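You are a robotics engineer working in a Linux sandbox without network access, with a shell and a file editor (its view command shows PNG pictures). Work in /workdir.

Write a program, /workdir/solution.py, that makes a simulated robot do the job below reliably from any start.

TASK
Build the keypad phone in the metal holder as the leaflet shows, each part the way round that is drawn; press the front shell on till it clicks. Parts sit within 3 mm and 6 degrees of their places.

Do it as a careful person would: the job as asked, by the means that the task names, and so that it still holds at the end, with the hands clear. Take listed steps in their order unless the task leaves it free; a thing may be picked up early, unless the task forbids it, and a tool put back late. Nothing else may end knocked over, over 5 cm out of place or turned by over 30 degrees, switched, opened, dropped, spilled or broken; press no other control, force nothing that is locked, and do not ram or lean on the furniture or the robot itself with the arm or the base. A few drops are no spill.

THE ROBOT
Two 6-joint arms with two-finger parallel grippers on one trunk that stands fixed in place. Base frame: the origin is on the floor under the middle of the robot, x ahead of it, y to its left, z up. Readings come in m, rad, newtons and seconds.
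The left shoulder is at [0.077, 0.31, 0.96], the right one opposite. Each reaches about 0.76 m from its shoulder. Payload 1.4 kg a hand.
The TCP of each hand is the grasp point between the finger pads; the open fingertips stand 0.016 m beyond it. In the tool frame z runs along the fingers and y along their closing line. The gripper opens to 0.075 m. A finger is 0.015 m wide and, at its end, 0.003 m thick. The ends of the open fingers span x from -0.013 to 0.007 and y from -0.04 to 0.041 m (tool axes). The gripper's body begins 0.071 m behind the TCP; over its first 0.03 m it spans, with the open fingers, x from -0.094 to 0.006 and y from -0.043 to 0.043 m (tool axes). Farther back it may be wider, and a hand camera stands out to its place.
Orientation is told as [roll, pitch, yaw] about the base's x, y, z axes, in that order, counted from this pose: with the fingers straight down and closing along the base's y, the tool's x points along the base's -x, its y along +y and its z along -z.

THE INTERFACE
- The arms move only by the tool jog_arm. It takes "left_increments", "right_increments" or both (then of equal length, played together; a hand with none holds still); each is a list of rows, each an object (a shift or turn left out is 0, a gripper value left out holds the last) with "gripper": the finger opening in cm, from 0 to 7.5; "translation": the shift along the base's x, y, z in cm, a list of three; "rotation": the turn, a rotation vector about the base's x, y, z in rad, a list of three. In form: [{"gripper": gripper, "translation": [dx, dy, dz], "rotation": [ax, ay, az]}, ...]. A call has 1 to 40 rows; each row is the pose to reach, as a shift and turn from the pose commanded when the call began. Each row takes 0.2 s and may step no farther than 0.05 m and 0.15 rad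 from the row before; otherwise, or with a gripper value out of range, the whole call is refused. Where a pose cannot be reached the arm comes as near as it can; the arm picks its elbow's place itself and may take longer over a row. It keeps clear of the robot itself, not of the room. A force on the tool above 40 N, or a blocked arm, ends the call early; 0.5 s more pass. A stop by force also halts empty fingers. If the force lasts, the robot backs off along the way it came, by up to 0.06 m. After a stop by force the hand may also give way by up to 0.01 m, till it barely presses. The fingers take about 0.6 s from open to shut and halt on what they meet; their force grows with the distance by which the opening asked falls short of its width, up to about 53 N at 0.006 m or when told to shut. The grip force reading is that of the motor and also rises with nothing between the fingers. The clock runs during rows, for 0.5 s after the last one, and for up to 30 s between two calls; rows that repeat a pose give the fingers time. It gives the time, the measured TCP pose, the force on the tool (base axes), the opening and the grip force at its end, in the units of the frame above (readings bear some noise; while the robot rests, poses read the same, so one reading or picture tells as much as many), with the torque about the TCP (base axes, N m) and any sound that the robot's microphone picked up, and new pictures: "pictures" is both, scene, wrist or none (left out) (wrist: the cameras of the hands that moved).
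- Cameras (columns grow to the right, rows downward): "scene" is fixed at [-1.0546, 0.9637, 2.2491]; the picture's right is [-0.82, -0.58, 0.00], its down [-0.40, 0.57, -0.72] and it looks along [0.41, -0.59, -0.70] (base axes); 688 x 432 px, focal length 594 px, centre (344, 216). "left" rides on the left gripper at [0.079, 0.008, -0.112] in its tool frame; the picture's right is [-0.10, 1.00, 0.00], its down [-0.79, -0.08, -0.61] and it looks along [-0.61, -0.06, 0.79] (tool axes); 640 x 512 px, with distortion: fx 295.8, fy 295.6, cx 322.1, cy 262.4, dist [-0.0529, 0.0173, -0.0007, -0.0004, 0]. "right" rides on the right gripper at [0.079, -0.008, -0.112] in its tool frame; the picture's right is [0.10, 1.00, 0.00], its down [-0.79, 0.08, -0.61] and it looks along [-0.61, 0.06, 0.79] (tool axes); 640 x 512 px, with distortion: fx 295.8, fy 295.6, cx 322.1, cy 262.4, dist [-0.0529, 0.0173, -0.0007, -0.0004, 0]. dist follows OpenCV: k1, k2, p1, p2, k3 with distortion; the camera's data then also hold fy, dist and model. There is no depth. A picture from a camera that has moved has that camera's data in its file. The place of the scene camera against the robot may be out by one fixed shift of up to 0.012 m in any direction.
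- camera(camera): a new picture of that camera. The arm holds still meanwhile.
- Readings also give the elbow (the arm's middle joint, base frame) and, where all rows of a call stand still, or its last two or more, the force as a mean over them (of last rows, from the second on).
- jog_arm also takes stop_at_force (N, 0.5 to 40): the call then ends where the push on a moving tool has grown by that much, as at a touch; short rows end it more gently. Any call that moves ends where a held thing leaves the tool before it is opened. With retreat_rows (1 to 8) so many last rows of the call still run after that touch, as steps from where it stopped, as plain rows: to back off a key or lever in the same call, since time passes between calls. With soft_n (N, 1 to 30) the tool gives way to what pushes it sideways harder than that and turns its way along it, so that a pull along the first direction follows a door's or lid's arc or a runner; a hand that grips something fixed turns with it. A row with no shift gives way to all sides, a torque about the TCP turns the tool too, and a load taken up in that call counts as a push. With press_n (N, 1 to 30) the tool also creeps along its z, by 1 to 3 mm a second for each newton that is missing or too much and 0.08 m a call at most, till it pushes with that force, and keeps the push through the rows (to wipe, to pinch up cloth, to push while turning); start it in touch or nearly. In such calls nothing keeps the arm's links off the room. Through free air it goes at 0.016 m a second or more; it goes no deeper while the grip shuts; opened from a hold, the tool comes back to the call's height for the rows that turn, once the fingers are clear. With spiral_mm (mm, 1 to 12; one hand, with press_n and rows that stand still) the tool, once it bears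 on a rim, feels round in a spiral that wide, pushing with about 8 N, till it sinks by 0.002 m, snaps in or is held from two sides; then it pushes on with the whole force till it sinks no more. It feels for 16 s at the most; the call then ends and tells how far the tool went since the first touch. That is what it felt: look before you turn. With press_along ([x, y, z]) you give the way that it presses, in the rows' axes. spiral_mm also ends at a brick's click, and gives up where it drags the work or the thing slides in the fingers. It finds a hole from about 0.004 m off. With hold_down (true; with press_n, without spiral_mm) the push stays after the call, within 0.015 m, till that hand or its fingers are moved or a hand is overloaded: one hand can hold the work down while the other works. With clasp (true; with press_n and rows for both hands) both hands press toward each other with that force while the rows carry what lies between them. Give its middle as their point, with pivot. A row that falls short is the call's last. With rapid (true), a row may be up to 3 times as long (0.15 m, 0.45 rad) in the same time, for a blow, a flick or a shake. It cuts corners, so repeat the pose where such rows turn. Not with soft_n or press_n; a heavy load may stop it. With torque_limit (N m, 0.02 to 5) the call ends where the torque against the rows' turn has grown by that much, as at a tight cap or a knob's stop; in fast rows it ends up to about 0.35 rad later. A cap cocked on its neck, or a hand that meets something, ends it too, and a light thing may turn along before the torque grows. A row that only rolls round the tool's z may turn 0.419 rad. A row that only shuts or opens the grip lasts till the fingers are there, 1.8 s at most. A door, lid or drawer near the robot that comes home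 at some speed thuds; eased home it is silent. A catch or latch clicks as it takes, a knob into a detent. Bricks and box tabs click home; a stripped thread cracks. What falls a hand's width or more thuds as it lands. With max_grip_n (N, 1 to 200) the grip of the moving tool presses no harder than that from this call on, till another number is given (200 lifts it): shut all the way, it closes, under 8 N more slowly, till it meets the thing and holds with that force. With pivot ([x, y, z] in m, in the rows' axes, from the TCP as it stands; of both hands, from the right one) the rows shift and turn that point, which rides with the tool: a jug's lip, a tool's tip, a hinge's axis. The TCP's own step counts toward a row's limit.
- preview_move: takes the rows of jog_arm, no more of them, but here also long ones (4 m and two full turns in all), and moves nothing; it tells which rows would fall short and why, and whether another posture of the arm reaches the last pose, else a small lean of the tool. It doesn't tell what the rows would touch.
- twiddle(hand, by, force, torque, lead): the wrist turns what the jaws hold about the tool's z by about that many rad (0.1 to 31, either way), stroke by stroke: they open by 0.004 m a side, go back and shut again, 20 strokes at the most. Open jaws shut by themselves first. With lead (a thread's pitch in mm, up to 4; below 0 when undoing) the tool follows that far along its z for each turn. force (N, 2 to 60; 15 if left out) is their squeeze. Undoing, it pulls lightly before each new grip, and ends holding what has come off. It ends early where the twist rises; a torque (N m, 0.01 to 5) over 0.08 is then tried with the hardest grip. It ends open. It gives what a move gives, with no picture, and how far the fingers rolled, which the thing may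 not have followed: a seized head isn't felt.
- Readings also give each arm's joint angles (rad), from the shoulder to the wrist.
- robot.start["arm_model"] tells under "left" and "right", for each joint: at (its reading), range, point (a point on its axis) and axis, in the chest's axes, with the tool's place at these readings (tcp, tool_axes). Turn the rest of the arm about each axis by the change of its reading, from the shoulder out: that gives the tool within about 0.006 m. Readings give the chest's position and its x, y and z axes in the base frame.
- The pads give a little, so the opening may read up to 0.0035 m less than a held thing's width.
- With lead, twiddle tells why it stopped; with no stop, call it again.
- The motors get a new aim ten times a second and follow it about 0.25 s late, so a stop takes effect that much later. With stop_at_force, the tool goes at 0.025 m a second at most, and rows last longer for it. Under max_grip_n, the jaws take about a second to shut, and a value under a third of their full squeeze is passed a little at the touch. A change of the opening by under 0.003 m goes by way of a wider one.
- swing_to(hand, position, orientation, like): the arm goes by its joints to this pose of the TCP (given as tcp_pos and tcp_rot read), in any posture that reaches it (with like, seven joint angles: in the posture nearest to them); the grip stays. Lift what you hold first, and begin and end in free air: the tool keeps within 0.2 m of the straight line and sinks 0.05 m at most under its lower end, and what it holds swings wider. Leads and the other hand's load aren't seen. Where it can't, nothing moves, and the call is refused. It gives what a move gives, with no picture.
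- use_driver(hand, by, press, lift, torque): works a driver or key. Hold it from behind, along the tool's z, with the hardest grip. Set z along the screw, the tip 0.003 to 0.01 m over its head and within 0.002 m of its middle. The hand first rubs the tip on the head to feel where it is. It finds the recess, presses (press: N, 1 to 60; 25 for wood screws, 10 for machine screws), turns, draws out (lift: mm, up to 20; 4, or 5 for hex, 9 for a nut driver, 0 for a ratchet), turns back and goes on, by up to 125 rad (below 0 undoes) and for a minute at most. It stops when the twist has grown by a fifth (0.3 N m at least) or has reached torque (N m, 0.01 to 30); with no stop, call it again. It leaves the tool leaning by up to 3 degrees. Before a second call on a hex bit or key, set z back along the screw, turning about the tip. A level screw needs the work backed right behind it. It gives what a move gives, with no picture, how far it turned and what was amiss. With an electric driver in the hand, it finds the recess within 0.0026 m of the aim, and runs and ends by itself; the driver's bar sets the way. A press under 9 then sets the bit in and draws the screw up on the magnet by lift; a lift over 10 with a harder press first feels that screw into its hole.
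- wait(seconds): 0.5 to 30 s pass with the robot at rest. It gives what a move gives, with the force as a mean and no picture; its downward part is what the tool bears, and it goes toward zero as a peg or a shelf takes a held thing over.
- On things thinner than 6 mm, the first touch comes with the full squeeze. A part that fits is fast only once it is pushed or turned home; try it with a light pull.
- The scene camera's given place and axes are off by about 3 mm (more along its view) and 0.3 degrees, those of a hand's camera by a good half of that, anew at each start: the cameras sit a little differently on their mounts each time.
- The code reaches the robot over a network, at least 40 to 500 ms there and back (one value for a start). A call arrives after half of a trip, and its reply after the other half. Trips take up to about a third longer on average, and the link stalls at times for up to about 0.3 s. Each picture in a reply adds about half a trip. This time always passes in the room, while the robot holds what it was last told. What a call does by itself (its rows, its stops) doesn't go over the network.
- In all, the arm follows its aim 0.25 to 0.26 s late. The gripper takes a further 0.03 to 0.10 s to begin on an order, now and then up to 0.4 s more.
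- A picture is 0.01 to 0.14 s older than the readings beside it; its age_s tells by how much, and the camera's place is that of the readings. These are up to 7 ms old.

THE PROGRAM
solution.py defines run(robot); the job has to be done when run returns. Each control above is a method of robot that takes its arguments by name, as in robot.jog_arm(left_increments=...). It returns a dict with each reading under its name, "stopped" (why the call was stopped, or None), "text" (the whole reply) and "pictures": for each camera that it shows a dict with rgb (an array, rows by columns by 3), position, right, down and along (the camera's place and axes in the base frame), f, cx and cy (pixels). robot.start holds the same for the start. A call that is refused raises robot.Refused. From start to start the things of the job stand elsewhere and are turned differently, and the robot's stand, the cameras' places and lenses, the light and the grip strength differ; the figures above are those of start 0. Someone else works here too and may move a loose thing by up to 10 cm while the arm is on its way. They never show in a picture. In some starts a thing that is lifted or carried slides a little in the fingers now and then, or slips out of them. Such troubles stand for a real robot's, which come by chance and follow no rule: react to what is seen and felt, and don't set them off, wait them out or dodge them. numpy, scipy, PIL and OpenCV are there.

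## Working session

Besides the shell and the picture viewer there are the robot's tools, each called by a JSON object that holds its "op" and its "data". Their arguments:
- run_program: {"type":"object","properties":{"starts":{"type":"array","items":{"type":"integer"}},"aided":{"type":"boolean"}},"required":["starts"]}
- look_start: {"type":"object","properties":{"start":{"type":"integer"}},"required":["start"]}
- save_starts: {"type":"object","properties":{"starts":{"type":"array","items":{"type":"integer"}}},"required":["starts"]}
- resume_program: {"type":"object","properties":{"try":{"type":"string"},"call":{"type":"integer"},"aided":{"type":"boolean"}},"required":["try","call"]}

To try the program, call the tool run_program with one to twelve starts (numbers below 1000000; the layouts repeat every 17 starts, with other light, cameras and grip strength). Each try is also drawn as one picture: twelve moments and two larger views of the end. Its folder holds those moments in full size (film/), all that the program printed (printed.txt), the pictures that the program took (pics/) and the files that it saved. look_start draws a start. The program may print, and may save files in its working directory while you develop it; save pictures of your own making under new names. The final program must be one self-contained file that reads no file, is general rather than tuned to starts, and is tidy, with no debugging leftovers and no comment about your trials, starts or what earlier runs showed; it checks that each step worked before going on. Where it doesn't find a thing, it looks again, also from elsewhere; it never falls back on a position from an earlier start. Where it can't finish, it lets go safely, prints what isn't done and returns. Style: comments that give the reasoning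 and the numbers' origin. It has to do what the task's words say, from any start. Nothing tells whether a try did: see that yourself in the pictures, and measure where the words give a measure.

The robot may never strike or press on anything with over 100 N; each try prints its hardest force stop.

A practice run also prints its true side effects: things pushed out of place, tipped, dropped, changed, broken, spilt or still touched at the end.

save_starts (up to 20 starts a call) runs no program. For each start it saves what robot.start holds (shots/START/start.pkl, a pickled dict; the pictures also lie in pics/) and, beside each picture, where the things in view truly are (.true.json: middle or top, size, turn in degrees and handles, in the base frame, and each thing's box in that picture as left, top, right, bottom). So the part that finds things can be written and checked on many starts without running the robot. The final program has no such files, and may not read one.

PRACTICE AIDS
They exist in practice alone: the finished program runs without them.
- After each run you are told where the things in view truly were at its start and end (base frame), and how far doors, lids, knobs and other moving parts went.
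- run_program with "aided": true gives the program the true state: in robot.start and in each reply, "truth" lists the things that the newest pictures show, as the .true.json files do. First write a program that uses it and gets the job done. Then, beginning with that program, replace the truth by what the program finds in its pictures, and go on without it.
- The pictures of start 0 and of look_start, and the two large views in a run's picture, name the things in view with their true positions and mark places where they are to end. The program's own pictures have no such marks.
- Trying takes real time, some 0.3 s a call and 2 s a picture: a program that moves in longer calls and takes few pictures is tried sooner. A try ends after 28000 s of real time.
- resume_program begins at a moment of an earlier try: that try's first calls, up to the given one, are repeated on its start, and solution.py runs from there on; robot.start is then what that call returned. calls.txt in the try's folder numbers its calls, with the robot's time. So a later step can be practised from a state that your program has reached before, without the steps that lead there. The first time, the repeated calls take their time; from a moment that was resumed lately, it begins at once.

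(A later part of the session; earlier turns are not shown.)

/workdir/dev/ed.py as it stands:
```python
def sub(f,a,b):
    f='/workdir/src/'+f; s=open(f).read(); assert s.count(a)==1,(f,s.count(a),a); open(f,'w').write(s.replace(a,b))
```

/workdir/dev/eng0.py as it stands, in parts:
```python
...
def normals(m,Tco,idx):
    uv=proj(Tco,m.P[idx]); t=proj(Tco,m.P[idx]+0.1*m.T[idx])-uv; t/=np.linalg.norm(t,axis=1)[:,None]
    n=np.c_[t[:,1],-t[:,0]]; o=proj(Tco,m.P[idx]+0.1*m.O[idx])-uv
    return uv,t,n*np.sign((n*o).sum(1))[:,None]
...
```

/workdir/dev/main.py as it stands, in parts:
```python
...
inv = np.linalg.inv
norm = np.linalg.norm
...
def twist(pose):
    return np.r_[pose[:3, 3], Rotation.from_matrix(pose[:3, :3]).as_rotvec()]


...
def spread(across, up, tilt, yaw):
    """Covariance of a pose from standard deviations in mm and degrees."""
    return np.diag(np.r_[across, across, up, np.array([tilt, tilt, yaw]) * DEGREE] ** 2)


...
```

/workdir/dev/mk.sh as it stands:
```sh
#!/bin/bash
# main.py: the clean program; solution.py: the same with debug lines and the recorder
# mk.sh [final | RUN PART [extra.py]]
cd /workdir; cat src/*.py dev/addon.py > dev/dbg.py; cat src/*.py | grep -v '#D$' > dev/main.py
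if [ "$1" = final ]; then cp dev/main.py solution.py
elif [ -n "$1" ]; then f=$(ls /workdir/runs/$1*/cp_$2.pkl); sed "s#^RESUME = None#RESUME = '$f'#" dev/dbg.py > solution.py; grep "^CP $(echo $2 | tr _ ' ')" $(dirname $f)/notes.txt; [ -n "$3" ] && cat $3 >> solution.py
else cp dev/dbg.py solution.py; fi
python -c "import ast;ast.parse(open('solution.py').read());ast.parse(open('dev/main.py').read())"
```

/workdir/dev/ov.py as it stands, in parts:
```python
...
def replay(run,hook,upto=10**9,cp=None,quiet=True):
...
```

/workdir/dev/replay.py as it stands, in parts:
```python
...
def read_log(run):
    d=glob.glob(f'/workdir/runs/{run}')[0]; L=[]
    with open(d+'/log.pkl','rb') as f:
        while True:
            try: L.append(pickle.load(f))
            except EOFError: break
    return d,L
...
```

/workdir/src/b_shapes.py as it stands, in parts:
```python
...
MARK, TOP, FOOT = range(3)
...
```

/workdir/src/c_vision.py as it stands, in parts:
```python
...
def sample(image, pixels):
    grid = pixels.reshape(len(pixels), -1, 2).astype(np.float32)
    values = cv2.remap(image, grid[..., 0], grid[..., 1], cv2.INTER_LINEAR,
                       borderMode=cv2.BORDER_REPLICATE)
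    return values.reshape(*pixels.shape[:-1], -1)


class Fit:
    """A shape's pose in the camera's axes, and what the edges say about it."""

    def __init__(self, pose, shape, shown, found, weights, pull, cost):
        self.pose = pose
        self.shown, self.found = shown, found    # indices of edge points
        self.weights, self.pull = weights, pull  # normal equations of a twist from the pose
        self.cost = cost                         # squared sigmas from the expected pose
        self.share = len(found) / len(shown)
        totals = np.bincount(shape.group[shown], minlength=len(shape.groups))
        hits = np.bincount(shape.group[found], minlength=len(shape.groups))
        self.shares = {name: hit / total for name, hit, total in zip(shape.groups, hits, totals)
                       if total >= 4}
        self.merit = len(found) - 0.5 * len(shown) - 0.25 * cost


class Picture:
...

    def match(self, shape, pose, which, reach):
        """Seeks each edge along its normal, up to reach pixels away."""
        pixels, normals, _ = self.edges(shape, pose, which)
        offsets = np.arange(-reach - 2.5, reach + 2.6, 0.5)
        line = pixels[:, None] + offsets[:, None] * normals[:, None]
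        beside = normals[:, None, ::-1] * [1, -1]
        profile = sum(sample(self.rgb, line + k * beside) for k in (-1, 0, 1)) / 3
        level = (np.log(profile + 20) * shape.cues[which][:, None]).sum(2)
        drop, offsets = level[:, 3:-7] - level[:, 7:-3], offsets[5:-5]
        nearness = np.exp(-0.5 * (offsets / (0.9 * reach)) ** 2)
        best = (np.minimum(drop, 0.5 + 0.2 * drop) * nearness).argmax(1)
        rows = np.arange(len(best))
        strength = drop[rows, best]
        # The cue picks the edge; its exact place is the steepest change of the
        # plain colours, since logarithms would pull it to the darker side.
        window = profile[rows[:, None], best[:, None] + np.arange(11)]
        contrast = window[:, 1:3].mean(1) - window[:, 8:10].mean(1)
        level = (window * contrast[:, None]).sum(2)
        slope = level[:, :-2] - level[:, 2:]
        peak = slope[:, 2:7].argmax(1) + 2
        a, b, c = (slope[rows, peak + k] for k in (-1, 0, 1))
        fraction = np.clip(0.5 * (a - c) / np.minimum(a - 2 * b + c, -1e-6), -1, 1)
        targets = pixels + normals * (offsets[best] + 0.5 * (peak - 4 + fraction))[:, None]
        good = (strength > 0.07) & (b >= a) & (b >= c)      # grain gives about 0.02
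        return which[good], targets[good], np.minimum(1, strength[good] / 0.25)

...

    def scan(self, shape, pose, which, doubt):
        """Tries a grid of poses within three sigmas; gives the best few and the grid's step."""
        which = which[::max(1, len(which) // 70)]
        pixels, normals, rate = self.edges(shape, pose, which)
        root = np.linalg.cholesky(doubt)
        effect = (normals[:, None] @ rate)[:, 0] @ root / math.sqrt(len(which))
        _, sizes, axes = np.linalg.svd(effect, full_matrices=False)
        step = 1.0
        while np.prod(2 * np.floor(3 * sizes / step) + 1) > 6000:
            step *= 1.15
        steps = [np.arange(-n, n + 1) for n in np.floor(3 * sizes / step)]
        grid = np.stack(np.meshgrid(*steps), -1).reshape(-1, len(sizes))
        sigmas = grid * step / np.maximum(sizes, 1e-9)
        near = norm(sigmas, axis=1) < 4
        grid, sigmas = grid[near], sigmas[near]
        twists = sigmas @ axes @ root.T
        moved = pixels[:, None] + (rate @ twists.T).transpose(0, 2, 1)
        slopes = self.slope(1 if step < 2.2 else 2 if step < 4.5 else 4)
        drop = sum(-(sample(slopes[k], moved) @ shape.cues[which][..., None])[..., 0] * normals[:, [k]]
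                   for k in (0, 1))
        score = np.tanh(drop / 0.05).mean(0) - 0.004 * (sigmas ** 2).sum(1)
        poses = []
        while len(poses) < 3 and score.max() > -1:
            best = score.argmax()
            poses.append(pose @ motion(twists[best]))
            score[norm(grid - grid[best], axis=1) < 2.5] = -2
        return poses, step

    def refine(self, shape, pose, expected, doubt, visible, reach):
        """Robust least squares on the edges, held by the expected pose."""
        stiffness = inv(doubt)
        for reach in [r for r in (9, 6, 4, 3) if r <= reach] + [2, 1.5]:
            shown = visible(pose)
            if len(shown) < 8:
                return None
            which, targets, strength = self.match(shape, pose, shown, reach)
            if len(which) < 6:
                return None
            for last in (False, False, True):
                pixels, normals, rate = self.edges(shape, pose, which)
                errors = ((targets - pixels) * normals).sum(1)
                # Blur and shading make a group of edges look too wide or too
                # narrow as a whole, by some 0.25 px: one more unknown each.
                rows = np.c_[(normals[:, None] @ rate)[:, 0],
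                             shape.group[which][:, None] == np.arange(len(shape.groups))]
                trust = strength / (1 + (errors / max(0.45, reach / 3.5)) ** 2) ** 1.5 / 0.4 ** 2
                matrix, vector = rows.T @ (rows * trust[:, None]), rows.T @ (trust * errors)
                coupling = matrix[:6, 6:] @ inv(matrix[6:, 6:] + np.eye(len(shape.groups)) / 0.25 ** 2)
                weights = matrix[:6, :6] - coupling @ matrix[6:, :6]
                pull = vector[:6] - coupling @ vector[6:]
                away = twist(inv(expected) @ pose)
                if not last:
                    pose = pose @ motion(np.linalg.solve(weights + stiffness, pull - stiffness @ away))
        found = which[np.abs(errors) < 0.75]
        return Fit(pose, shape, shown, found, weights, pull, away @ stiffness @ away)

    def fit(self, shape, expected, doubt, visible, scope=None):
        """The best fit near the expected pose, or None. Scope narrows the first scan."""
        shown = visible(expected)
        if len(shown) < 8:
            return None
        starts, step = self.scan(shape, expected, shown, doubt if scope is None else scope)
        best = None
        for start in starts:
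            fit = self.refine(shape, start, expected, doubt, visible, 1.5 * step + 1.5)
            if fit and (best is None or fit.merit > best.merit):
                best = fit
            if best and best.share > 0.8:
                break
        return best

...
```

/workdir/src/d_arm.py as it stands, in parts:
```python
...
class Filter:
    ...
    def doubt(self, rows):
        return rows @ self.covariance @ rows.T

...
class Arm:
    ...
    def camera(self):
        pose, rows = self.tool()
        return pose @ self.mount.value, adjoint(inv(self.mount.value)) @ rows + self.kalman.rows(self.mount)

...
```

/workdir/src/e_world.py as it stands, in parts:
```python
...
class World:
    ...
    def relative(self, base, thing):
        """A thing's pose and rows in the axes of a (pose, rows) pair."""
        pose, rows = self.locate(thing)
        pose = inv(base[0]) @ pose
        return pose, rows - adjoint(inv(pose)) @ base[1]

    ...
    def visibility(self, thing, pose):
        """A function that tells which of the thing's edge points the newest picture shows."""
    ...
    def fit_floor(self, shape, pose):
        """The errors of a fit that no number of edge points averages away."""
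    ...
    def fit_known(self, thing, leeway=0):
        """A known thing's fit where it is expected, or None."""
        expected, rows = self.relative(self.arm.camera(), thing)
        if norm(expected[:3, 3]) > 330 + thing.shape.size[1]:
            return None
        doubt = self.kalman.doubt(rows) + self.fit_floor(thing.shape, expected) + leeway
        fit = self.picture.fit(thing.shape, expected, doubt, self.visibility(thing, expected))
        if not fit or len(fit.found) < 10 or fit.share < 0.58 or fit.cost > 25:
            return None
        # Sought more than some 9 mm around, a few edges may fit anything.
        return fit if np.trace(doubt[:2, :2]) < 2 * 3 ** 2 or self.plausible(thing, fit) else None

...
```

```bash
cd /workdir/dev; python - <<'EOF'
from replay import *
np.set_printoptions(precision=1,suppress=True,linewidth=190)
d,L=read_log('013_start26')
for n,name,k,r,t in L[243:275]:
    if name=='jog_arm': print(n,r['time'],np.array(r['right_tcp_pos'])*1000,r['right_joint angles'],r['right_ft_force'])
d,L=read_log('014_start17')
for n,name,k,r,t in L[42:56]:
    if name=='jog_arm': print(n,r['time'],np.array(r['left_tcp_pos'])*1000,r['left_joint angles'],r['left_ft_force'])
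EOF
cat x_hyst.py
```

```text
245 530.4 [496.6 -23.  915.8] [0.571, 1.154, 0.0, 0.284, 1.443, 1.646, 0.23] [-1.2, -1.5, 0.2]
246 537.6 [495.9 -23.5 913.9] [0.571, 1.152, 0.0, 0.295, 1.44, 1.646, 0.23] [-1.7, -1.4, 0.4]
247 541.0 [496.  -23.4 914. ] [0.571, 1.152, 0.0, 0.293, 1.44, 1.646, 0.23] [-1.8, -1.4, -0.8]
248 544.5 [496.1 -23.3 914.1] [0.571, 1.152, 0.0, 0.293, 1.44, 1.646, 0.23] [-1.4, -1.0, 1.0]
249 547.7 [496.2 -23.3 914.2] [0.571, 1.152, 0.0, 0.291, 1.44, 1.646, 0.23] [-0.3, -0.5, -0.2]
250 551.3 [496.3 -23.2 914.3] [0.571, 1.152, 0.0, 0.291, 1.44, 1.646, 0.23] [-2.2, -0.3, 0.5]
251 553.3 [496.3 -23.2 914.3] [0.571, 1.152, 0.0, 0.291, 1.44, 1.646, 0.23] [-0.5, -0.4, 1.5]
252 555.0 [496.3 -23.2 914.3] [0.571, 1.154, 0.0, 0.29, 1.44, 1.646, 0.23] [-2.1, -0.8, 0.1]
253 563.7 [496.5 -22.9 914.4] [0.571, 1.154, 0.0, 0.288, 1.44, 1.646, 0.23] [-1.5, -0.8, -0.4]
254 567.0 [496.5 -22.9 914.5] [0.571, 1.154, 0.0, 0.288, 1.44, 1.646, 0.23] [-1.0, -0.5, 0.4]
255 570.4 [496.6 -22.8 914.5] [0.571, 1.154, 0.0, 0.288, 1.44, 1.646, 0.23] [-0.8, 0.1, 0.0]
256 573.0 [496.6 -22.8 914.5] [0.571, 1.154, 0.0, 0.286, 1.44, 1.646, 0.23] [-0.6, -0.3, -0.6]
257 574.7 [496.6 -22.8 914.5] [0.571, 1.154, 0.0, 0.286, 1.44, 1.646, 0.23] [-0.7, -0.2, -0.3]
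258 576.5 [496.6 -22.8 914.5] [0.571, 1.154, 0.0, 0.286, 1.44, 1.646, 0.23] [-1.1, -0.5, -0.1]
259 578.2 [496.6 -22.8 914.5] [0.571, 1.155, 0.0, 0.286, 1.442, 1.646, 0.23] [-0.5, 0.4, 0.5]
42 130.2 [280.5 439.1 918.8] [-0.473, 0.098, 0.0, 1.963, 1.047, 1.581, -0.517] [-0.3, 0.4, 0.7]
43 133.5 [280.5 439.1 918.8] [-0.473, 0.098, 0.0, 1.965, 1.047, 1.581, -0.517] [-0.6, 0.1, 1.0]
44 136.6 [279.9 438.6 918.5] [-0.473, 0.098, 0.0, 1.967, 1.045, 1.581, -0.517] [0.0, 0.7, 1.0]
45 139.9 [279.9 438.5 918.4] [-0.473, 0.098, 0.0, 1.967, 1.045, 1.581, -0.517] [0.1, 0.2, -0.4]
46 141.3 [279.8 438.5 918.4] [-0.473, 0.098, 0.0, 1.967, 1.045, 1.581, -0.515] [0.7, -0.4, 1.4]
47 142.9 [279.8 438.5 918.4] [-0.473, 0.098, 0.0, 1.967, 1.045, 1.581, -0.515] [0.5, 0.2, 1.1]
48 144.5 [279.8 438.5 918.3] [-0.473, 0.098, 0.0, 1.967, 1.045, 1.581, -0.515] [-0.5, 0.4, 0.6]
49 150.0 [279.8 438.4 918.2] [-0.473, 0.098, 0.0, 1.969, 1.045, 1.581, -0.515] [-0.1, 0.3, 0.6]
50 153.1 [279.7 438.3 918.2] [-0.471, 0.098, 0.0, 1.969, 1.045, 1.581, -0.515] [-0.3, -0.2, 0.7]
51 156.4 [279.7 438.3 918.1] [-0.471, 0.098, 0.0, 1.969, 1.045, 1.581, -0.515] [-0.6, 0.7, 0.9]
52 158.9 [279.7 438.3 918.1] [-0.471, 0.098, 0.0, 1.969, 1.045, 1.581, -0.515] [0.4, 0.5, 1.2]
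53 160.4 [279.7 438.2 918.1] [-0.471, 0.098, 0.0, 1.969, 1.045, 1.581, -0.515] [0.6, 0.4, 0.6]
54 161.6 [279.7 438.2 918. ] [-0.471, 0.098, 0.0, 1.969, 1.045, 1.581, -0.515] [-0.2, -0.6, 0.2]
55 163.2 [279.7 438.2 918. ] [-0.471, 0.098, 0.0, 1.969, 1.045, 1.581, -0.515] [-0.1, 0.6, -0.1]

def run(robot):
    job = Job(robot); w = job.world; left, right = w.arms; arm = right
    job.view(np.array([430, -80, STAND]), 130, arm); job.notice()
    job.view(np.array([400, -130, STAND]), 100, arm); job.notice()
    job.go(arm, hand_pose(440, -100, 810, 0, 0.25)); job.notice()
    q0 = arm.joints(arm.command); log = []
    def step(dq, look=False, rows=2):
        c = arm.chain.forward(q0 + dq)[0]
        arm.follow([c] * rows, look=look)
        r = arm.reply
        if look:
            w.kalman.loosen(arm.wobble, WOBBLE * 4); job.look(arm)
        log.append((look, dq, np.array(r['right_joint angles'])[[0, 1, 3, 4, 5, 6]] - q0, arm.reading, arm.tool()[0], r['time']))
    for j in range(6):
        for a in list(range(0, 24, 2)) + list(range(24, -24, -2)) + list(range(-24, 1, 2)):
            step(np.eye(6)[j] * a * 1e-3)
    for j in (0, 3, 4, 5):
        for a in (10, 20, 30, 20, 10, 0, -10, -20, -30, -20, -10, 0):
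            step(np.eye(6)[j] * a * 1e-3 * (0.5 if j == 0 else 1), True)
    pickle.dump((q0, log), open('hyst.pkl', 'wb'))
```

```bash
cd /workdir; cat > /tmp/e6.py <<'EOF'
import sys; sys.path.insert(0,'/workdir/dev')
from ed import sub
sub('c_vision.py',"""class Fit:
""",'''def contrast(change, shape, which, lenient):
    """How well changes of log colour, inward across edges, agree with their cues.

    In the fingers' shadow a light thing may be darker than its ground, so
    with lenient any change counts at an outline, though for less.
    """
    agreement = (change * shape.cues[which][:, None]).sum(2)
    if not lenient:
        return agreement
    return np.maximum(agreement, 0.35 * norm(change, axis=2) * (shape.kind[which] != MARK)[:, None])


class Fit:
''')
sub('c_vision.py',"def match(self, shape, pose, which, reach):","def match(self, shape, pose, which, reach, lenient):")
sub('c_vision.py',"""        level = (np.log(profile + 20) * shape.cues[which][:, None]).sum(2)
        drop, offsets = level[:, 3:-7] - level[:, 7:-3], offsets[5:-5]
""","""        logs = np.log(profile + 20)
        drop, offsets = contrast(logs[:, 3:-7] - logs[:, 7:-3], shape, which, lenient), offsets[5:-5]
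""")
sub('c_vision.py',"""        contrast = window[:, 1:3].mean(1) - window[:, 8:10].mean(1)
        level = (window * contrast[:, None]).sum(2)
""","""        difference = window[:, 1:3].mean(1) - window[:, 8:10].mean(1)
        level = (window * difference[:, None]).sum(2)
""")
sub('c_vision.py',"def scan(self, shape, pose, which, doubt):","def scan(self, shape, pose, which, doubt, lenient):")
sub('c_vision.py',"""        drop = sum(-(sample(slopes[k], moved) @ shape.cues[which][..., None])[..., 0] * normals[:, [k]]
                   for k in (0, 1))
        score = np.tanh(drop / 0.05)""","""        change = -sum(sample(slopes[k], moved) * normals[:, k, None, None] for k in (0, 1))
        score = np.tanh(contrast(change, shape, which, lenient) / 0.05)""")
sub('c_vision.py',"def refine(self, shape, pose, expected, doubt, visible, reach):","def refine(self, shape, pose, expected, doubt, visible, reach, lenient):")
sub('c_vision.py',"self.match(shape, pose, shown, reach)","self.match(shape, pose, shown, reach, lenient)")
sub('c_vision.py',"def fit(self, shape, expected, doubt, visible, scope=None):","def fit(self, shape, expected, doubt, visible, scope=None, lenient=False):")
sub('c_vision.py',"doubt if scope is None else scope)","doubt if scope is None else scope, lenient)")
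sub('c_vision.py',"1.5 * step + 1.5)","1.5 * step + 1.5, lenient)")
sub('e_world.py',"""        fit = self.picture.fit(thing.shape, expected, doubt, self.visibility(thing, expected))
""","""        fit = self.picture.fit(thing.shape, expected, doubt, self.visibility(thing, expected),
                               lenient=thing.hand is not None)
""")
EOF
python /tmp/e6.py; bash dev/mk.sh; cd dev; cat > t_len.py <<'EOF'
from ov import *
run,cp,name=sys.argv[1:4]
def hook(job,n):
    w=job.world; t=[t for t in w.things if t.name.startswith(name)][0]
    if not t.known: return
    e,rows=w.relative(w.arm.camera(),t); doubt=w.kalman.doubt(rows)+w.fit_floor(t.shape,e)+spread(.5,.5,1,1); out=[]
    for len_ in (False,True):
        f=w.picture.fit(t.shape,e,doubt,w.visibility(t,e),lenient=len_)
        out.append('None' if not f else f'{f.share:.2f} {np.array(list(f.shares.values()))} {twist(inv(e)@f.pose)[:3]}')
    print(n,'held' if t.hand else '    ',*out,file=sys.stderr)
replay(run,hook,cp=None if cp=='-' else cp)
EOF
python t_len.py 014_start46 torch torch
```

```text
resumed 0.0 172.2 [ -0.7 177.4 158.7]
diverged at 72: {'left_increments'} vs {'left_increments', 'pictures'}60      0.98 [1.   0.96] [0.06 1.18 1.92] 0.98 [1.   0.96] [0.06 1.18 1.92]
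61      0.98 [0.97 1.  ] [-0.02  0.7   0.8 ] 0.98 [0.97 1.  ] [-0.02  0.7   0.8 ]
62      1.00 [1. 1.] [-0.03  0.69  0.74] 1.00 [1. 1.] [-0.03  0.69  0.74]
63      0.75 [0.56 1.  ] [-0.    0.38  0.45] 0.79 [0.62 1.  ] [0.01 0.48 0.55]
64      0.73 [0.59 0.92] [-0.05  0.61  0.76] 0.79 [0.69 0.92] [-0.05  0.56  0.68]
65      0.75 [0.59 0.96] [ 0.   -0.08 -0.16] 0.82 [0.72 0.96] [-0.   -0.07 -0.15]
68 held 0.39 [0.22 0.56] [ 0.03 -0.04  0.12] 0.63 [0.75 0.5 ] [-0.01  0.    0.01]
69 held 0.56 [0.5  0.61] [0.05 0.23 0.51] 0.76 [0.89 0.61] [0.01 0.02 0.08]
70 held 0.55 [0.55 0.56] [-0.    0.05  0.06] 0.76 [1.  0.5] [-0.01  0.    0.01]
71 held 0.53 [0.5  0.56] [0.02 0.22 0.41] 0.74 [0.95 0.5 ] [-0.01 -0.01 -0.02]
```

```bash
cd /workdir; ls; ls src dev runs | head -120; wc -l src/*.py
```

```text
dev
pics
runs
shots
solution.py
src
start0
dev:
addon.py
an11.py
an11b.py
an11c.py
an12.py
an13.py
an13b.py
an13c.py
an14.py
an7.py
ba.py
ba2.pkl
base0.py
dbg.py
ed.py
eng0.py
fitfinger.py
fitrear.py
kin.py
layouts.py
look.py
main.py
mk.sh
mont.py
nt.sh
ov.py
replay.py
t_cmd.py
t_hold.py
t_len.py
t_plan.py
t_servo.py
t_stands.py
t_survey.py
util.py
x_glide.py
x_hyst.py

runs:
002_start1
003_start13
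004_start13
005_start15
006_start15
007_start15
008_start0
008_start16
008_start4
008_start8
009_start1
010_start12
010_start9
011_start12
011_start9
012_start15
012_start22
013_start26
013_start29
014_start17
014_start46

src:
a_geometry.py
b_shapes.py
c_vision.py
d_arm.py
e_world.py
f_plan.py
g_job.py
  115 src/a_geometry.py
  224 src/b_shapes.py
  235 src/c_vision.py
  314 src/d_arm.py
  198 src/e_world.py
  144 src/f_plan.py
  330 src/g_job.py
 1560 total
```

```bash
cd /workdir; cat src/a_geometry.py src/b_shapes.py
```

```text
"""Assemble the keypad phone in its holder.

The arms are read to a few millimetres and degrees, but the pockets leave 0.3 mm
of play and about 1 mm of chamfer. So every part is steered by sight: edge models
of all things are fitted to the hand cameras' pictures, one Kalman filter holds
the things' poses together with the arms' errors, and each approach is repeated
until the picture shows that it is right. Lengths are in mm, angles in rad.
"""
import functools
import itertools
import math

import cv2
import numpy as np
from scipy.spatial import ConvexHull
from scipy.spatial.transform import Rotation

inv = np.linalg.inv
norm = np.linalg.norm
DEGREE = math.pi / 180


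class Failure(Exception):
    """A step could not be done."""


# --------------------------------------------------------------------------
# Poses are 4 x 4 matrices. A small change of one is a twist (shift, turn) in
# its own axes.
# --------------------------------------------------------------------------

def motion(change):
    pose = np.eye(4)
    pose[:3, :3] = cv2.Rodrigues(np.array(change[3:], float))[0]
    pose[:3, 3] = change[:3]
    return pose


def twist(pose):
    return np.r_[pose[:3, 3], Rotation.from_matrix(pose[:3, :3]).as_rotvec()]


def flat(x=0.0, y=0.0, z=0.0, yaw=0.0):
    return motion([x, y, z, 0, 0, yaw])


def yaw_of(pose):
    return math.atan2(pose[1, 0], pose[0, 0])


def tilt_of(pose):
    return math.acos(min(1.0, pose[2, 2]))


def levelled(pose):
    return flat(*pose[:3, 3], yaw_of(pose))


def raised(pose, height):
    return flat(z=height) @ pose


def mapped(pose, points):
    return points @ pose[:3, :3].T + pose[:3, 3]


def adjoint(pose):
    """Takes twists from the axes of the pose into the axes it is given in."""
    turn = pose[:3, :3]
    return np.block([[turn, np.cross(pose[:3, 3], turn.T).T], [np.zeros((3, 3)), turn]])


def spread(across, up, tilt, yaw):
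    """Covariance of a pose from standard deviations in mm and degrees."""
    return np.diag(np.r_[across, across, up, np.array([tilt, tilt, yaw]) * DEGREE] ** 2)


def rectangle(x, y, width, length, radius=0.0):
    """Outline with rounded corners, anticlockwise from the lower right."""
    points = []
    for k, (sx, sy) in enumerate(((1, -1), (1, 1), (-1, 1), (-1, -1))):
        for angle in (np.linspace(0, 90, 5 if radius else 1) + 90 * (k - 1)) * DEGREE:
            points.append((x + sx * (width / 2 - radius) + radius * math.cos(angle),
                           y + sy * (length / 2 - radius) + radius * math.sin(angle)))
    return np.array(points)


def circle(x, y, radius, sides):
    """Polygon whose sides touch the circle."""
    angles = np.arange(sides) * 2 * math.pi / sides
    return [x, y] + radius / math.cos(math.pi / sides) * np.c_[np.cos(angles), np.sin(angles)]


def convex(points):
    """A convex solid, as rows (normal, offset) that are negative inside."""
    return np.unique(ConvexHull(points).equations.round(6), axis=0)


def prism(outline, bottom, top):
    return convex([(*point, z) for point in outline for z in (bottom, top)])


def hidden(solids, eye, points, margin):
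    """Which points lie behind one of the solids, grown by the margin."""
    result = np.zeros(len(points), bool)
    for solid in solids:
        closing = (points - eye) @ solid[:, :3].T
        closing[closing == 0] = 1e-9
        crossing = (margin - solid[:, 3] - solid[:, :3] @ eye) / closing
        enters = np.where(closing < 0, crossing, 0).max(1)
        leaves = np.where(closing > 0, crossing, 1).min(1)
        result |= enters < np.minimum(leaves, 1)
    return result


# --------------------------------------------------------------------------
# The things. Sizes were measured in close pictures from many sides. Each has
# its origin in the middle of its underside, with y toward the phone's top.
# --------------------------------------------------------------------------

TABLE = 740.0            # heights in the base frame: the bench,
MAT = TABLE + 4          # the grey mats on it,
PLATE = TABLE + 10       # the holder's plate
STAND = MAT + 8          # and the narrow stands that the parts lie on

# An edge is known by the mix of log(R, G, B) that is greater on its inner side.
# Logarithms make this independent of brightness and colour cast.
CUES = {
    'red': (1, -1, 0), 'green': (-1, 1, 0), 'blue': (-1, 0, 1), 'yellow': (.5, .5, -1),
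    'light': (.33, .33, .33), 'dark': (-.33, -.33, -.33), 'metal': (-1, -.5, 1.5),
    'mat': (-1, -.6, .8), 'lit red': (2, 0, 0), 'shaded red': (-2, 0, 0),
}
# Where a side wall faces the camera its foot is the edge that shows; where it
# faces away, its top. Printed marks show from everywhere.
MARK, TOP, FOOT = range(3)


class Shape:
    """Points along a thing's edges, and the solids that it fills."""

    def __init__(self, width, length, height, turns=1, pitch=2.0):
        self.size = np.array([width, length, height])
        self.turns = turns       # how many ways round it looks the same
        self.pitch = pitch
        self.rows, self.groups, self.solids, self.screens = [], [], [], []

    def line(self, start, end, outward, cue, kind, group):
        start, way = np.array(start, float), np.subtract(end, start)
        length = norm(way)
        if group not in self.groups:
            self.groups.append(group)
        count = max(1, round((length - 1) / self.pitch))
        inset = min(0.7, length / 2)         # corners are blurred
        for along in inset + (length - 2 * inset) * (np.arange(count) + 0.5) / count:
            self.rows.append(np.r_[start + way * along / length, way / length, outward,
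                                   CUES[cue], kind, self.groups.index(group)])

    def ring(self, outline, z, cue, kind, group, hole=False, skip=None):
        for k, (a, b) in enumerate(zip(outline, np.roll(outline, -1, 0))):
            if k != skip:
                outward = np.array([b[1] - a[1], a[0] - b[0], 0]) / norm(b - a)
                self.line((*a, z), (*b, z), -outward if hole else outward, cue, kind, group)

    def block(self, outline, bottom, top, cue, foot=True):
        self.ring(outline, top, cue, TOP, 'outline')
        if foot:
            self.ring(outline, bottom, cue, FOOT, 'outline')
        self.solids.append(prism(outline, bottom, top))

    def finish(self):
        rows = np.array(self.rows)
        self.points, self.tangents, self.outward, self.cues = np.split(rows[:, :12], 4, axis=1)
        self.kind, self.group = rows[:, 12:].T.astype(int)
        self.corners = np.c_[rectangle(0, 0, *self.size[:2]), np.zeros(4)]
        return self

    def facing(self, eye):
        """Which edge points the thing itself lets an eye see."""
        rays = eye - self.points
        front = (rays * self.outward).sum(1) > 0
        shown = (self.kind == MARK) | (front == (self.kind == FOOT))
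        steep = rays[:, 2] > 0.2 * norm(rays, axis=1)
        return shown & steep & ~hidden(self.screens, eye, self.points, -0.25)


QUADRANTS = list(itertools.product((-1, 1), repeat=2))


def holder_shape():
    shape = Shape(86, 158, 4)        # its origin lies in the top of the plate
    shape.block(rectangle(0, 0, 85.9, 158.1, 5), -10, 0, 'metal', foot=False)
    shape.ring(rectangle(0, -73.15, 52, 6), 0, 'yellow', MARK, 'strip')
    for sx, sy in QUADRANTS:
        shape.ring(circle(sx * 37.05, sy * 73.1, 3.5, 12), 0.3, 'dark', MARK, 'screws')
        shape.solids.append(prism(rectangle(sx * 28, sy * 56, 3, 14), 0, 4))
        shape.solids.append(prism(rectangle(sx * 18, sy * 63, 19, 3), 0, 4))
    return shape.finish()


def mat_shape(length, stands):
    """A mat with its stands (x, y, width, length); its y points away from the robot."""
    shape = Shape(170, length, 4, turns=2, pitch=6.0)
    shape.block(rectangle(0, 0, 170, length, 6), 0, 3.75, 'mat', foot=False)
    shape.solids += [prism(rectangle(*stand), 3.75, STAND - TABLE) for stand in stands]
    return shape.finish()


def rear_shape():
    shape = Shape(52, 122, 3.5)      # height of the rim; the corner posts stand higher
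    for s in (-1, 1):
        for z, kind, side, end in ((3.5, TOP, 46, 13), (0, FOOT, 56, 21)):
            shape.line((s * 26.15, -side, z), (s * 26.15, side, z), (s, 0, 0), 'red', kind, 'outline')
            shape.line((-end, s * 61.1, z), (end, s * 61.1, z), (0, s, 0), 'red', kind, 'outline')
        shape.line((s * 22.6, -46, 3.5), (s * 22.6, 46, 3.5), (-s, 0, 0), 'lit red', MARK, 'rim')
        shape.line((-13, s * 57.75, 3.5), (13, s * 57.75, 3.5), (0, -s, 0), 'lit red', MARK, 'rim')
    for pocket in ((0, 14.1, 24.6, 13.6), (-9.5, 32.1, 12.6, 12.6), (9.5, 32.1, 12.6, 12.6),
                   (0, 48.15, 16.6, 8.6)):
        shape.ring(rectangle(*pocket), 1.2, 'shaded red', FOOT, 'pockets', hole=True)
    shape.screens = [prism(rectangle(sx * 20, sy * 54, 10, 13), 3.5, 12) for sx, sy in QUADRANTS]
    shape.solids = shape.screens + [prism(rectangle(0, 0, 52, 122), 0, 3.7)]
    return shape.finish()


def front_shape():
    shape = Shape(52, 122, 12.8)
    shape.block(rectangle(0, 0, 51.9, 121.9, 4), 0, 12.8, 'red')
    shape.ring(rectangle(0, 22.15, 31.9, 34.8), 12.8, 'red', TOP, 'screen window', hole=True)
    shape.ring(rectangle(0, -29.1, 34.3, 44.2), 12.8, 'red', TOP, 'key window', hole=True)
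    shape.ring(rectangle(0, 49.45, 12.1, 1.9), 12.8, 'red', MARK, 'slot', hole=True)
    return shape.finish()


def board_shape():
    shape = Shape(40.7, 110.6, 1.25)
    for z, kind in ((1.25, TOP), (0, FOOT)):     # the stretches that are free of guides
        for s in (-1, 1):
            for a, b in ((-42, -17), (8, 31)):
                shape.line((s * 20.35, a, z), (s * 20.35, b, z), (s, 0, 0), 'green', kind, 'outline')
            shape.line((s * 11, 55.3, z), (s * 19, 55.3, z), (0, 1, 0), 'green', kind, 'outline')
        shape.line((-7, -55.3, z), (7, -55.3, z), (0, -1, 0), 'green', kind, 'outline')
    shape.ring(rectangle(0, 21.1, 26.2, 30.25), 1.25, 'green', MARK, 'shield', hole=True)
    for column, row in itertools.product((-1, 0, 1), range(6)):
        shape.ring(circle(10.9 * column, -9.36 - 7.51 * row, 2.2, 6), 1.25, 'red', MARK, 'dots')
    shape.solids = [prism(rectangle(0, 0, 40.7, 110.6), 0, 1.25),
                    prism(rectangle(0, 49.5, 16, 9), 1.25, 2.8)]
    return shape.finish()


def battery_shape():
    shape = Shape(36, 52, 6.7)
    shape.ring(rectangle(0, -2.7, 36.15, 47), 6.7, 'blue', TOP, 'outline', skip=1)
    shape.ring(rectangle(0, 0, 36.15, 52.4), 0, 'blue', FOOT, 'outline')
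    shape.line((-18, 20.8, 6.7), (18, 20.8, 6.7), (0, 1, 0), 'blue', MARK, 'strip')
    shape.ring(rectangle(0, 23.5, 36.15, 5.4), 6.7, 'light', MARK, 'strip', skip=3)
    for x in (4.03, 9.06, 14.09):
        shape.ring(rectangle(x, 23.6, 3.2, 3.5), 6.7, 'yellow', MARK, 'strip')
    shape.solids = [prism(rectangle(0, 0, 36, 52), 0, 6.7)]
    return shape.finish()


def display_shape():
    shape = Shape(34.7, 43, 4.5)
    shape.block(rectangle(0, 0, 34.7, 43), 0, 4.5, 'light', foot=False)
    shape.ring(rectangle(0, 2.45, 32, 35.5), 4.5, 'dark', MARK, 'screen')
    shape.ring(rectangle(0, -19.13, 22.1, 4.75), 4.5, 'yellow', MARK, 'flex')
    return shape.finish()


def keypad_shape():
    shape = Shape(36, 46, 4.2)       # height of the base; the keys stand on it
    shape.block(rectangle(0, 0, 36.05, 46.15, 2), 0, 4.2, 'light', foot=False)
    for column, row in itertools.product((-1, 0, 1), range(4)):
        shape.ring(rectangle(10.93 * column, 7.52 * row - 18, 9.95, 6.4), 7.2, 'light', TOP, 'keys')
    shape.ring(rectangle(-10.93, 14.65, 9.95, 11.3), 7.2, 'green', TOP, 'green key')
    shape.ring(rectangle(10.93, 14.65, 9.95, 11.3), 7.2, 'red', TOP, 'red key')
    shape.screens = [prism(rectangle(0, -0.45, 31.8, 41.5), 4.2, 7.2)]
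    shape.solids += shape.screens
    return shape.finish()


def small_shape(size, radius, turns, cue, marks, mark_cue, hole=False, foot=True):
    shape = Shape(*size, turns=turns, pitch=1.3)
    shape.block(rectangle(0, 0, *size[:2], radius), 0, size[2], cue, foot)
    for outline in marks:
        shape.ring(outline, size[2], mark_cue, MARK, 'mark', hole)
    return shape.finish()


def speaker_shape():
    return small_shape((23.5, 12.5, 6.6), 2.5, 2, 'dark', [rectangle(0, 0, 18.7, 8.35, 4)], 'light')


def torch_shape():
    lamps = [rectangle(x, 0, 4.9, 4.9) for x in (-4, 4)]
    return small_shape((15.75, 7.95, 6.5), 0, 2, 'light', lamps, 'yellow')


def lens_shape():
    return small_shape((11.6, 11.6, 6.7), 0, 4, 'yellow', [rectangle(0, 0, 7.05, 7.05)], 'yellow', True)


def motor_shape():
    return small_shape((11.4, 11.4, 6.6), 5.6, 4, 'light', [circle(0, 0, 3.5, 12)], 'blue', foot=False)


def earpiece_shape():
    return small_shape((13.5, 6.6, 4.55), 0, 2, 'yellow', [rectangle(0, 0, 9, 3.05)], 'yellow', True)


# A finger is a blade. Its edge on the camera's side runs along the tool's z to
# this corner; its flat end is 13 mm wide and 2.7 mm thick, and from there it
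# widens by 0.7 and thickens by 0.16 mm for each mm (fitted to its silhouette).
# It touches a floor 1.3 mm sooner than the silhouette says.
FINGERTIP = np.array([7.0, 0.0, 17.3])
FINGER_POINTS = np.array([(x, y, FINGERTIP[2] - back) for back in (0, 2, 4, 7, 11, 16, 24, 34)
                          for x in np.linspace(7, -6 - 0.7 * back, 8)
                          for y in (0, 2.7 + 0.16 * back)])


def fingers_shape(opening):
    shape = Shape(13, opening, 0, pitch=1.5)
    tip, back = (7, 0, 16), (7, 2.68, 16)
    bend, root, heel = (7.6, 7.12, -11.66), (8.13, 12.05, -25), (-6, 0, 16)
    for s in (-1, 1):
        for a, b, outward in ((tip, back, (0, 0, 1)), (back, bend, (0, s, 0)),
                              (bend, root, (0, s, 0)), (tip, heel, (0, -s, 0))):
            ends = [(x, s * (opening / 2 + y), z) for x, y, z in (a, b)]
            shape.line(*ends, outward, 'dark', MARK, 'outline')
    return shape.finish()


def gripper_solids(opening):
    """What the fingers and their body hide from the hand's camera."""
    blade = [(7, 0, 16), (-6, 0, 16), (7, 3, 16), (-6, 3, 16)]
    blade += [(x, y, -71) for x in (9, -72) for y in (0, 27)]
    solids = [convex([(x, s * (opening / 2 + y), z) for x, y, z in blade]) for s in (-1, 1)]
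    return solids + [convex(list(itertools.product((8, -100), (-62, 62), (-62, -110))))]
```

```bash
cd /workdir; cat src/c_vision.py
```

```text
# --------------------------------------------------------------------------
# Pictures: finding shapes and fitting them.
# --------------------------------------------------------------------------

WORK_AREA = (170, 720, -340, 380)    # x and y between which things are sought


def sample(image, pixels):
    grid = pixels.reshape(len(pixels), -1, 2).astype(np.float32)
    values = cv2.remap(image, grid[..., 0], grid[..., 1], cv2.INTER_LINEAR,
                       borderMode=cv2.BORDER_REPLICATE)
    return values.reshape(*pixels.shape[:-1], -1)


def contrast(change, shape, which, lenient):
    """How well changes of log colour, inward across edges, agree with their cues.

    In the fingers' shadow a light thing may be darker than its ground, so
    with lenient any change counts at an outline, though for less.
    """
    agreement = (change * shape.cues[which][:, None]).sum(2)
    if not lenient:
        return agreement
    return np.maximum(agreement, 0.35 * norm(change, axis=2) * (shape.kind[which] != MARK)[:, None])


class Fit:
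    """A shape's pose in the camera's axes, and what the edges say about it."""

    def __init__(self, pose, shape, shown, found, weights, pull, cost):
        self.pose = pose
        self.shown, self.found = shown, found    # indices of edge points
        self.weights, self.pull = weights, pull  # normal equations of a twist from the pose
        self.cost = cost                         # squared sigmas from the expected pose
        self.share = len(found) / len(shown)
        totals = np.bincount(shape.group[shown], minlength=len(shape.groups))
        hits = np.bincount(shape.group[found], minlength=len(shape.groups))
        self.shares = {name: hit / total for name, hit, total in zip(shape.groups, hits, totals)
                       if total >= 4}
        self.merit = len(found) - 0.5 * len(shown) - 0.25 * cost


class Picture:
    def __init__(self, data):
        self.rgb = data['rgb'].astype(np.float32)
        self.log = np.log(self.rgb + 20)         # the 20 keeps noise in the dark small
        self.focal = np.array([data['f'], data.get('fy', data['f'])])
        self.centre = np.array([data['cx'], data['cy']])
        self.distortion = data.get('dist', np.zeros(5))
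        self.limit = np.array(self.rgb.shape[1::-1])
        self.slopes = {}

    def project(self, points):
        k1, k2, p1, p2, k3 = self.distortion
        depth = np.maximum(points[..., 2], 1.0)
        x, y = np.clip(points[..., 0] / depth, -2, 2), np.clip(points[..., 1] / depth, -2, 2)
        r = x * x + y * y
        return self.centre + self.focal * np.stack(
            [x * k + 2 * p1 * x * y + p2 * (r + 2 * x * x),
             y * k + 2 * p2 * x * y + p1 * (r + 2 * y * y)], -1)

    def covers(self, points):
        pixels = self.project(points)
        return ((pixels > 6) & (pixels < self.limit - 7)).all(-1) & (points[..., 2] > 30)

    def edges(self, shape, pose, which):
        """Pixels of edge points, their outward normals, and pixels moved per twist."""
        points = shape.points[which]
        pixels = self.project(mapped(pose, points))
        rate = np.stack([self.project(mapped(pose, points + 0.01 * axis)) - pixels
                         for axis in np.eye(3)], -1) / 0.01
        normals = (rate @ shape.tangents[which][..., None])[:, ::-1, 0] * [1, -1]
        normals /= norm(normals, axis=1, keepdims=True)
        outward = (rate @ shape.outward[which][..., None])[..., 0]
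        normals *= np.where((normals * outward).sum(1, keepdims=True) < 0, -1, 1)
        return pixels, normals, np.concatenate([rate, np.cross(points[:, None], rate)], -1)

    def match(self, shape, pose, which, reach, lenient):
        """Seeks each edge along its normal, up to reach pixels away."""
        pixels, normals, _ = self.edges(shape, pose, which)
        offsets = np.arange(-reach - 2.5, reach + 2.6, 0.5)
        line = pixels[:, None] + offsets[:, None] * normals[:, None]
        beside = normals[:, None, ::-1] * [1, -1]
        profile = sum(sample(self.rgb, line + k * beside) for k in (-1, 0, 1)) / 3
        logs = np.log(profile + 20)
        drop, offsets = contrast(logs[:, 3:-7] - logs[:, 7:-3], shape, which, lenient), offsets[5:-5]
        nearness = np.exp(-0.5 * (offsets / (0.9 * reach)) ** 2)
        best = (np.minimum(drop, 0.5 + 0.2 * drop) * nearness).argmax(1)
        rows = np.arange(len(best))
        strength = drop[rows, best]
        # The cue picks the edge; its exact place is the steepest change of the
        # plain colours, since logarithms would pull it to the darker side.
        window = profile[rows[:, None], best[:, None] + np.arange(11)]
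        difference = window[:, 1:3].mean(1) - window[:, 8:10].mean(1)
        level = (window * difference[:, None]).sum(2)
        slope = level[:, :-2] - level[:, 2:]
        peak = slope[:, 2:7].argmax(1) + 2
        a, b, c = (slope[rows, peak + k] for k in (-1, 0, 1))
        fraction = np.clip(0.5 * (a - c) / np.minimum(a - 2 * b + c, -1e-6), -1, 1)
        targets = pixels + normals * (offsets[best] + 0.5 * (peak - 4 + fraction))[:, None]
        good = (strength > 0.07) & (b >= a) & (b >= c)      # grain gives about 0.02
        return which[good], targets[good], np.minimum(1, strength[good] / 0.25)

    def slope(self, blur):
        if blur not in self.slopes:
            smooth = cv2.GaussianBlur(self.log, (0, 0), blur)
            self.slopes[blur] = [cv2.Sobel(smooth, cv2.CV_32F, *order) * blur / 8
                                 for order in ((1, 0), (0, 1))]
        return self.slopes[blur]

    def scan(self, shape, pose, which, doubt, lenient):
        """Tries a grid of poses within three sigmas; gives the best few and the grid's step."""
        which = which[::max(1, len(which) // 70)]
        pixels, normals, rate = self.edges(shape, pose, which)
        root = np.linalg.cholesky(doubt)
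        effect = (normals[:, None] @ rate)[:, 0] @ root / math.sqrt(len(which))
        _, sizes, axes = np.linalg.svd(effect, full_matrices=False)
        step = 1.0
        while np.prod(2 * np.floor(3 * sizes / step) + 1) > 6000:
            step *= 1.15
        steps = [np.arange(-n, n + 1) for n in np.floor(3 * sizes / step)]
        grid = np.stack(np.meshgrid(*steps), -1).reshape(-1, len(sizes))
        sigmas = grid * step / np.maximum(sizes, 1e-9)
        near = norm(sigmas, axis=1) < 4
        grid, sigmas = grid[near], sigmas[near]
        twists = sigmas @ axes @ root.T
        moved = pixels[:, None] + (rate @ twists.T).transpose(0, 2, 1)
        slopes = self.slope(1 if step < 2.2 else 2 if step < 4.5 else 4)
        change = -sum(sample(slopes[k], moved) * normals[:, k, None, None] for k in (0, 1))
        score = np.tanh(contrast(change, shape, which, lenient) / 0.05).mean(0) - 0.004 * (sigmas ** 2).sum(1)
        poses = []
        while len(poses) < 3 and score.max() > -1:
            best = score.argmax()
            poses.append(pose @ motion(twists[best]))
            score[norm(grid - grid[best], axis=1) < 2.5] = -2
        return poses, step

    def refine(self, shape, pose, expected, doubt, visible, reach, lenient):
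        """Robust least squares on the edges, held by the expected pose."""
        stiffness = inv(doubt)
        for reach in [r for r in (9, 6, 4, 3) if r <= reach] + [2, 1.5]:
            shown = visible(pose)
            if len(shown) < 8:
                return None
            which, targets, strength = self.match(shape, pose, shown, reach, lenient)
            if len(which) < 6:
                return None
            for last in (False, False, True):
                pixels, normals, rate = self.edges(shape, pose, which)
                errors = ((targets - pixels) * normals).sum(1)
                # Blur and shading make a group of edges look too wide or too
                # narrow as a whole, by some 0.25 px: one more unknown each.
                rows = np.c_[(normals[:, None] @ rate)[:, 0],
                             shape.group[which][:, None] == np.arange(len(shape.groups))]
                trust = strength / (1 + (errors / max(0.45, reach / 3.5)) ** 2) ** 1.5 / 0.4 ** 2
                matrix, vector = rows.T @ (rows * trust[:, None]), rows.T @ (trust * errors)
                coupling = matrix[:6, 6:] @ inv(matrix[6:, 6:] + np.eye(len(shape.groups)) / 0.25 ** 2)
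                weights = matrix[:6, :6] - coupling @ matrix[6:, :6]
                pull = vector[:6] - coupling @ vector[6:]
                away = twist(inv(expected) @ pose)
                if not last:
                    pose = pose @ motion(np.linalg.solve(weights + stiffness, pull - stiffness @ away))
        found = which[np.abs(errors) < 0.75]
        return Fit(pose, shape, shown, found, weights, pull, away @ stiffness @ away)

    def fit(self, shape, expected, doubt, visible, scope=None, lenient=False):
        """The best fit near the expected pose, or None. Scope narrows the first scan."""
        shown = visible(expected)
        if len(shown) < 8:
            return None
        starts, step = self.scan(shape, expected, shown, doubt if scope is None else scope, lenient)
        best = None
        for start in starts:
            fit = self.refine(shape, start, expected, doubt, visible, 1.5 * step + 1.5, lenient)
            if fit and (best is None or fit.merit > best.merit):
                best = fit
            if best and best.share > 0.8:
                break
        return best

    def proposals(self, shape, camera, height, blocked):
        """Level poses at which the shape's top matches the picture, seen from above."""
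        radius = norm(shape.size[:2]) / 2
        cell = float(np.clip(radius / 22, 1.0, 6.0))
        span = 1.3 * (camera[2, 3] - height) + 80         # farther out the view is too slanting
        xs, ys = (np.arange(max(WORK_AREA[2 * k], camera[k, 3] - span),
                            min(WORK_AREA[2 * k + 1], camera[k, 3] + span), cell) for k in (0, 1))
        if min(len(xs), len(ys)) < 8:
            return []
        plane = np.stack([*np.meshgrid(xs, ys), np.full((len(ys), len(xs)), height + shape.size[2])], -1)
        points = mapped(inv(camera), plane)
        pixels = self.project(points)
        free = self.covers(points) & (sample(blocked, pixels)[..., 0] < 0.5)
        plan = sample(cv2.GaussianBlur(self.log, (0, 0), 0.5 * cell), pixels)
        half = int(radius / cell) + 2

        @functools.cache
        def field(cue):
            """Direction in which the cue falls, fading out where it hardly does."""
            level = cv2.GaussianBlur((plan @ cue).astype(np.float32), (0, 0), 0.7)
            slope = np.stack([cv2.Sobel(level, cv2.CV_32F, *order) / 8 for order in ((1, 0), (0, 1))])
            return -slope * free / np.sqrt((slope ** 2).sum(0) + 0.04 ** 2)

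        @functools.cache
        def agreement(cue, sixteenth):
            angle = sixteenth * math.pi / 8
            cosine = field(cue)[0] * math.cos(angle) + field(cue)[1] * math.sin(angle)
            return np.pad(cosine * np.abs(cosine), half).astype(np.float32)

        top = np.flatnonzero(shape.kind != FOOT)
        top = top[np.linspace(0, len(top) - 1, min(len(top), 110)).astype(int)]
        # Steps of yaw that move the corners by two cells.
        yaws = np.linspace(0, math.tau / shape.turns,
                           math.ceil(math.pi * radius / cell / shape.turns), endpoint=False)
        best, best_yaw = np.full(free.shape, -1.0), np.zeros(free.shape)
        for yaw in yaws:
            spots = np.round(mapped(flat(yaw=yaw), shape.points[top]) / cell + half).astype(int)
            angles = np.arctan2(shape.outward[top, 1], shape.outward[top, 0]) + yaw
            score = np.zeros(free.shape, np.float32)
            for (column, row, _), cue, angle in zip(spots, shape.cues[top], angles):
                values = agreement(tuple(cue), round(angle * 8 / math.pi) % 16)
                score += values[row:row + len(ys), column:column + len(xs)]
            score /= len(top)
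            best_yaw[score > best] = yaw
            best = np.maximum(best, score)
        poses = []
        # A large thing may be half covered, and any long edge matches a part of it.
        while len(poses) < 4 + min(radius, 90) / 5 and best.max() > 0.08:
            row, column = np.unravel_index(best.argmax(), best.shape)
            poses.append(flat(xs[column], ys[row], height, best_yaw[row, column]))
            cv2.circle(best, (int(column), int(row)), 4, -1, -1)
        return poses
```

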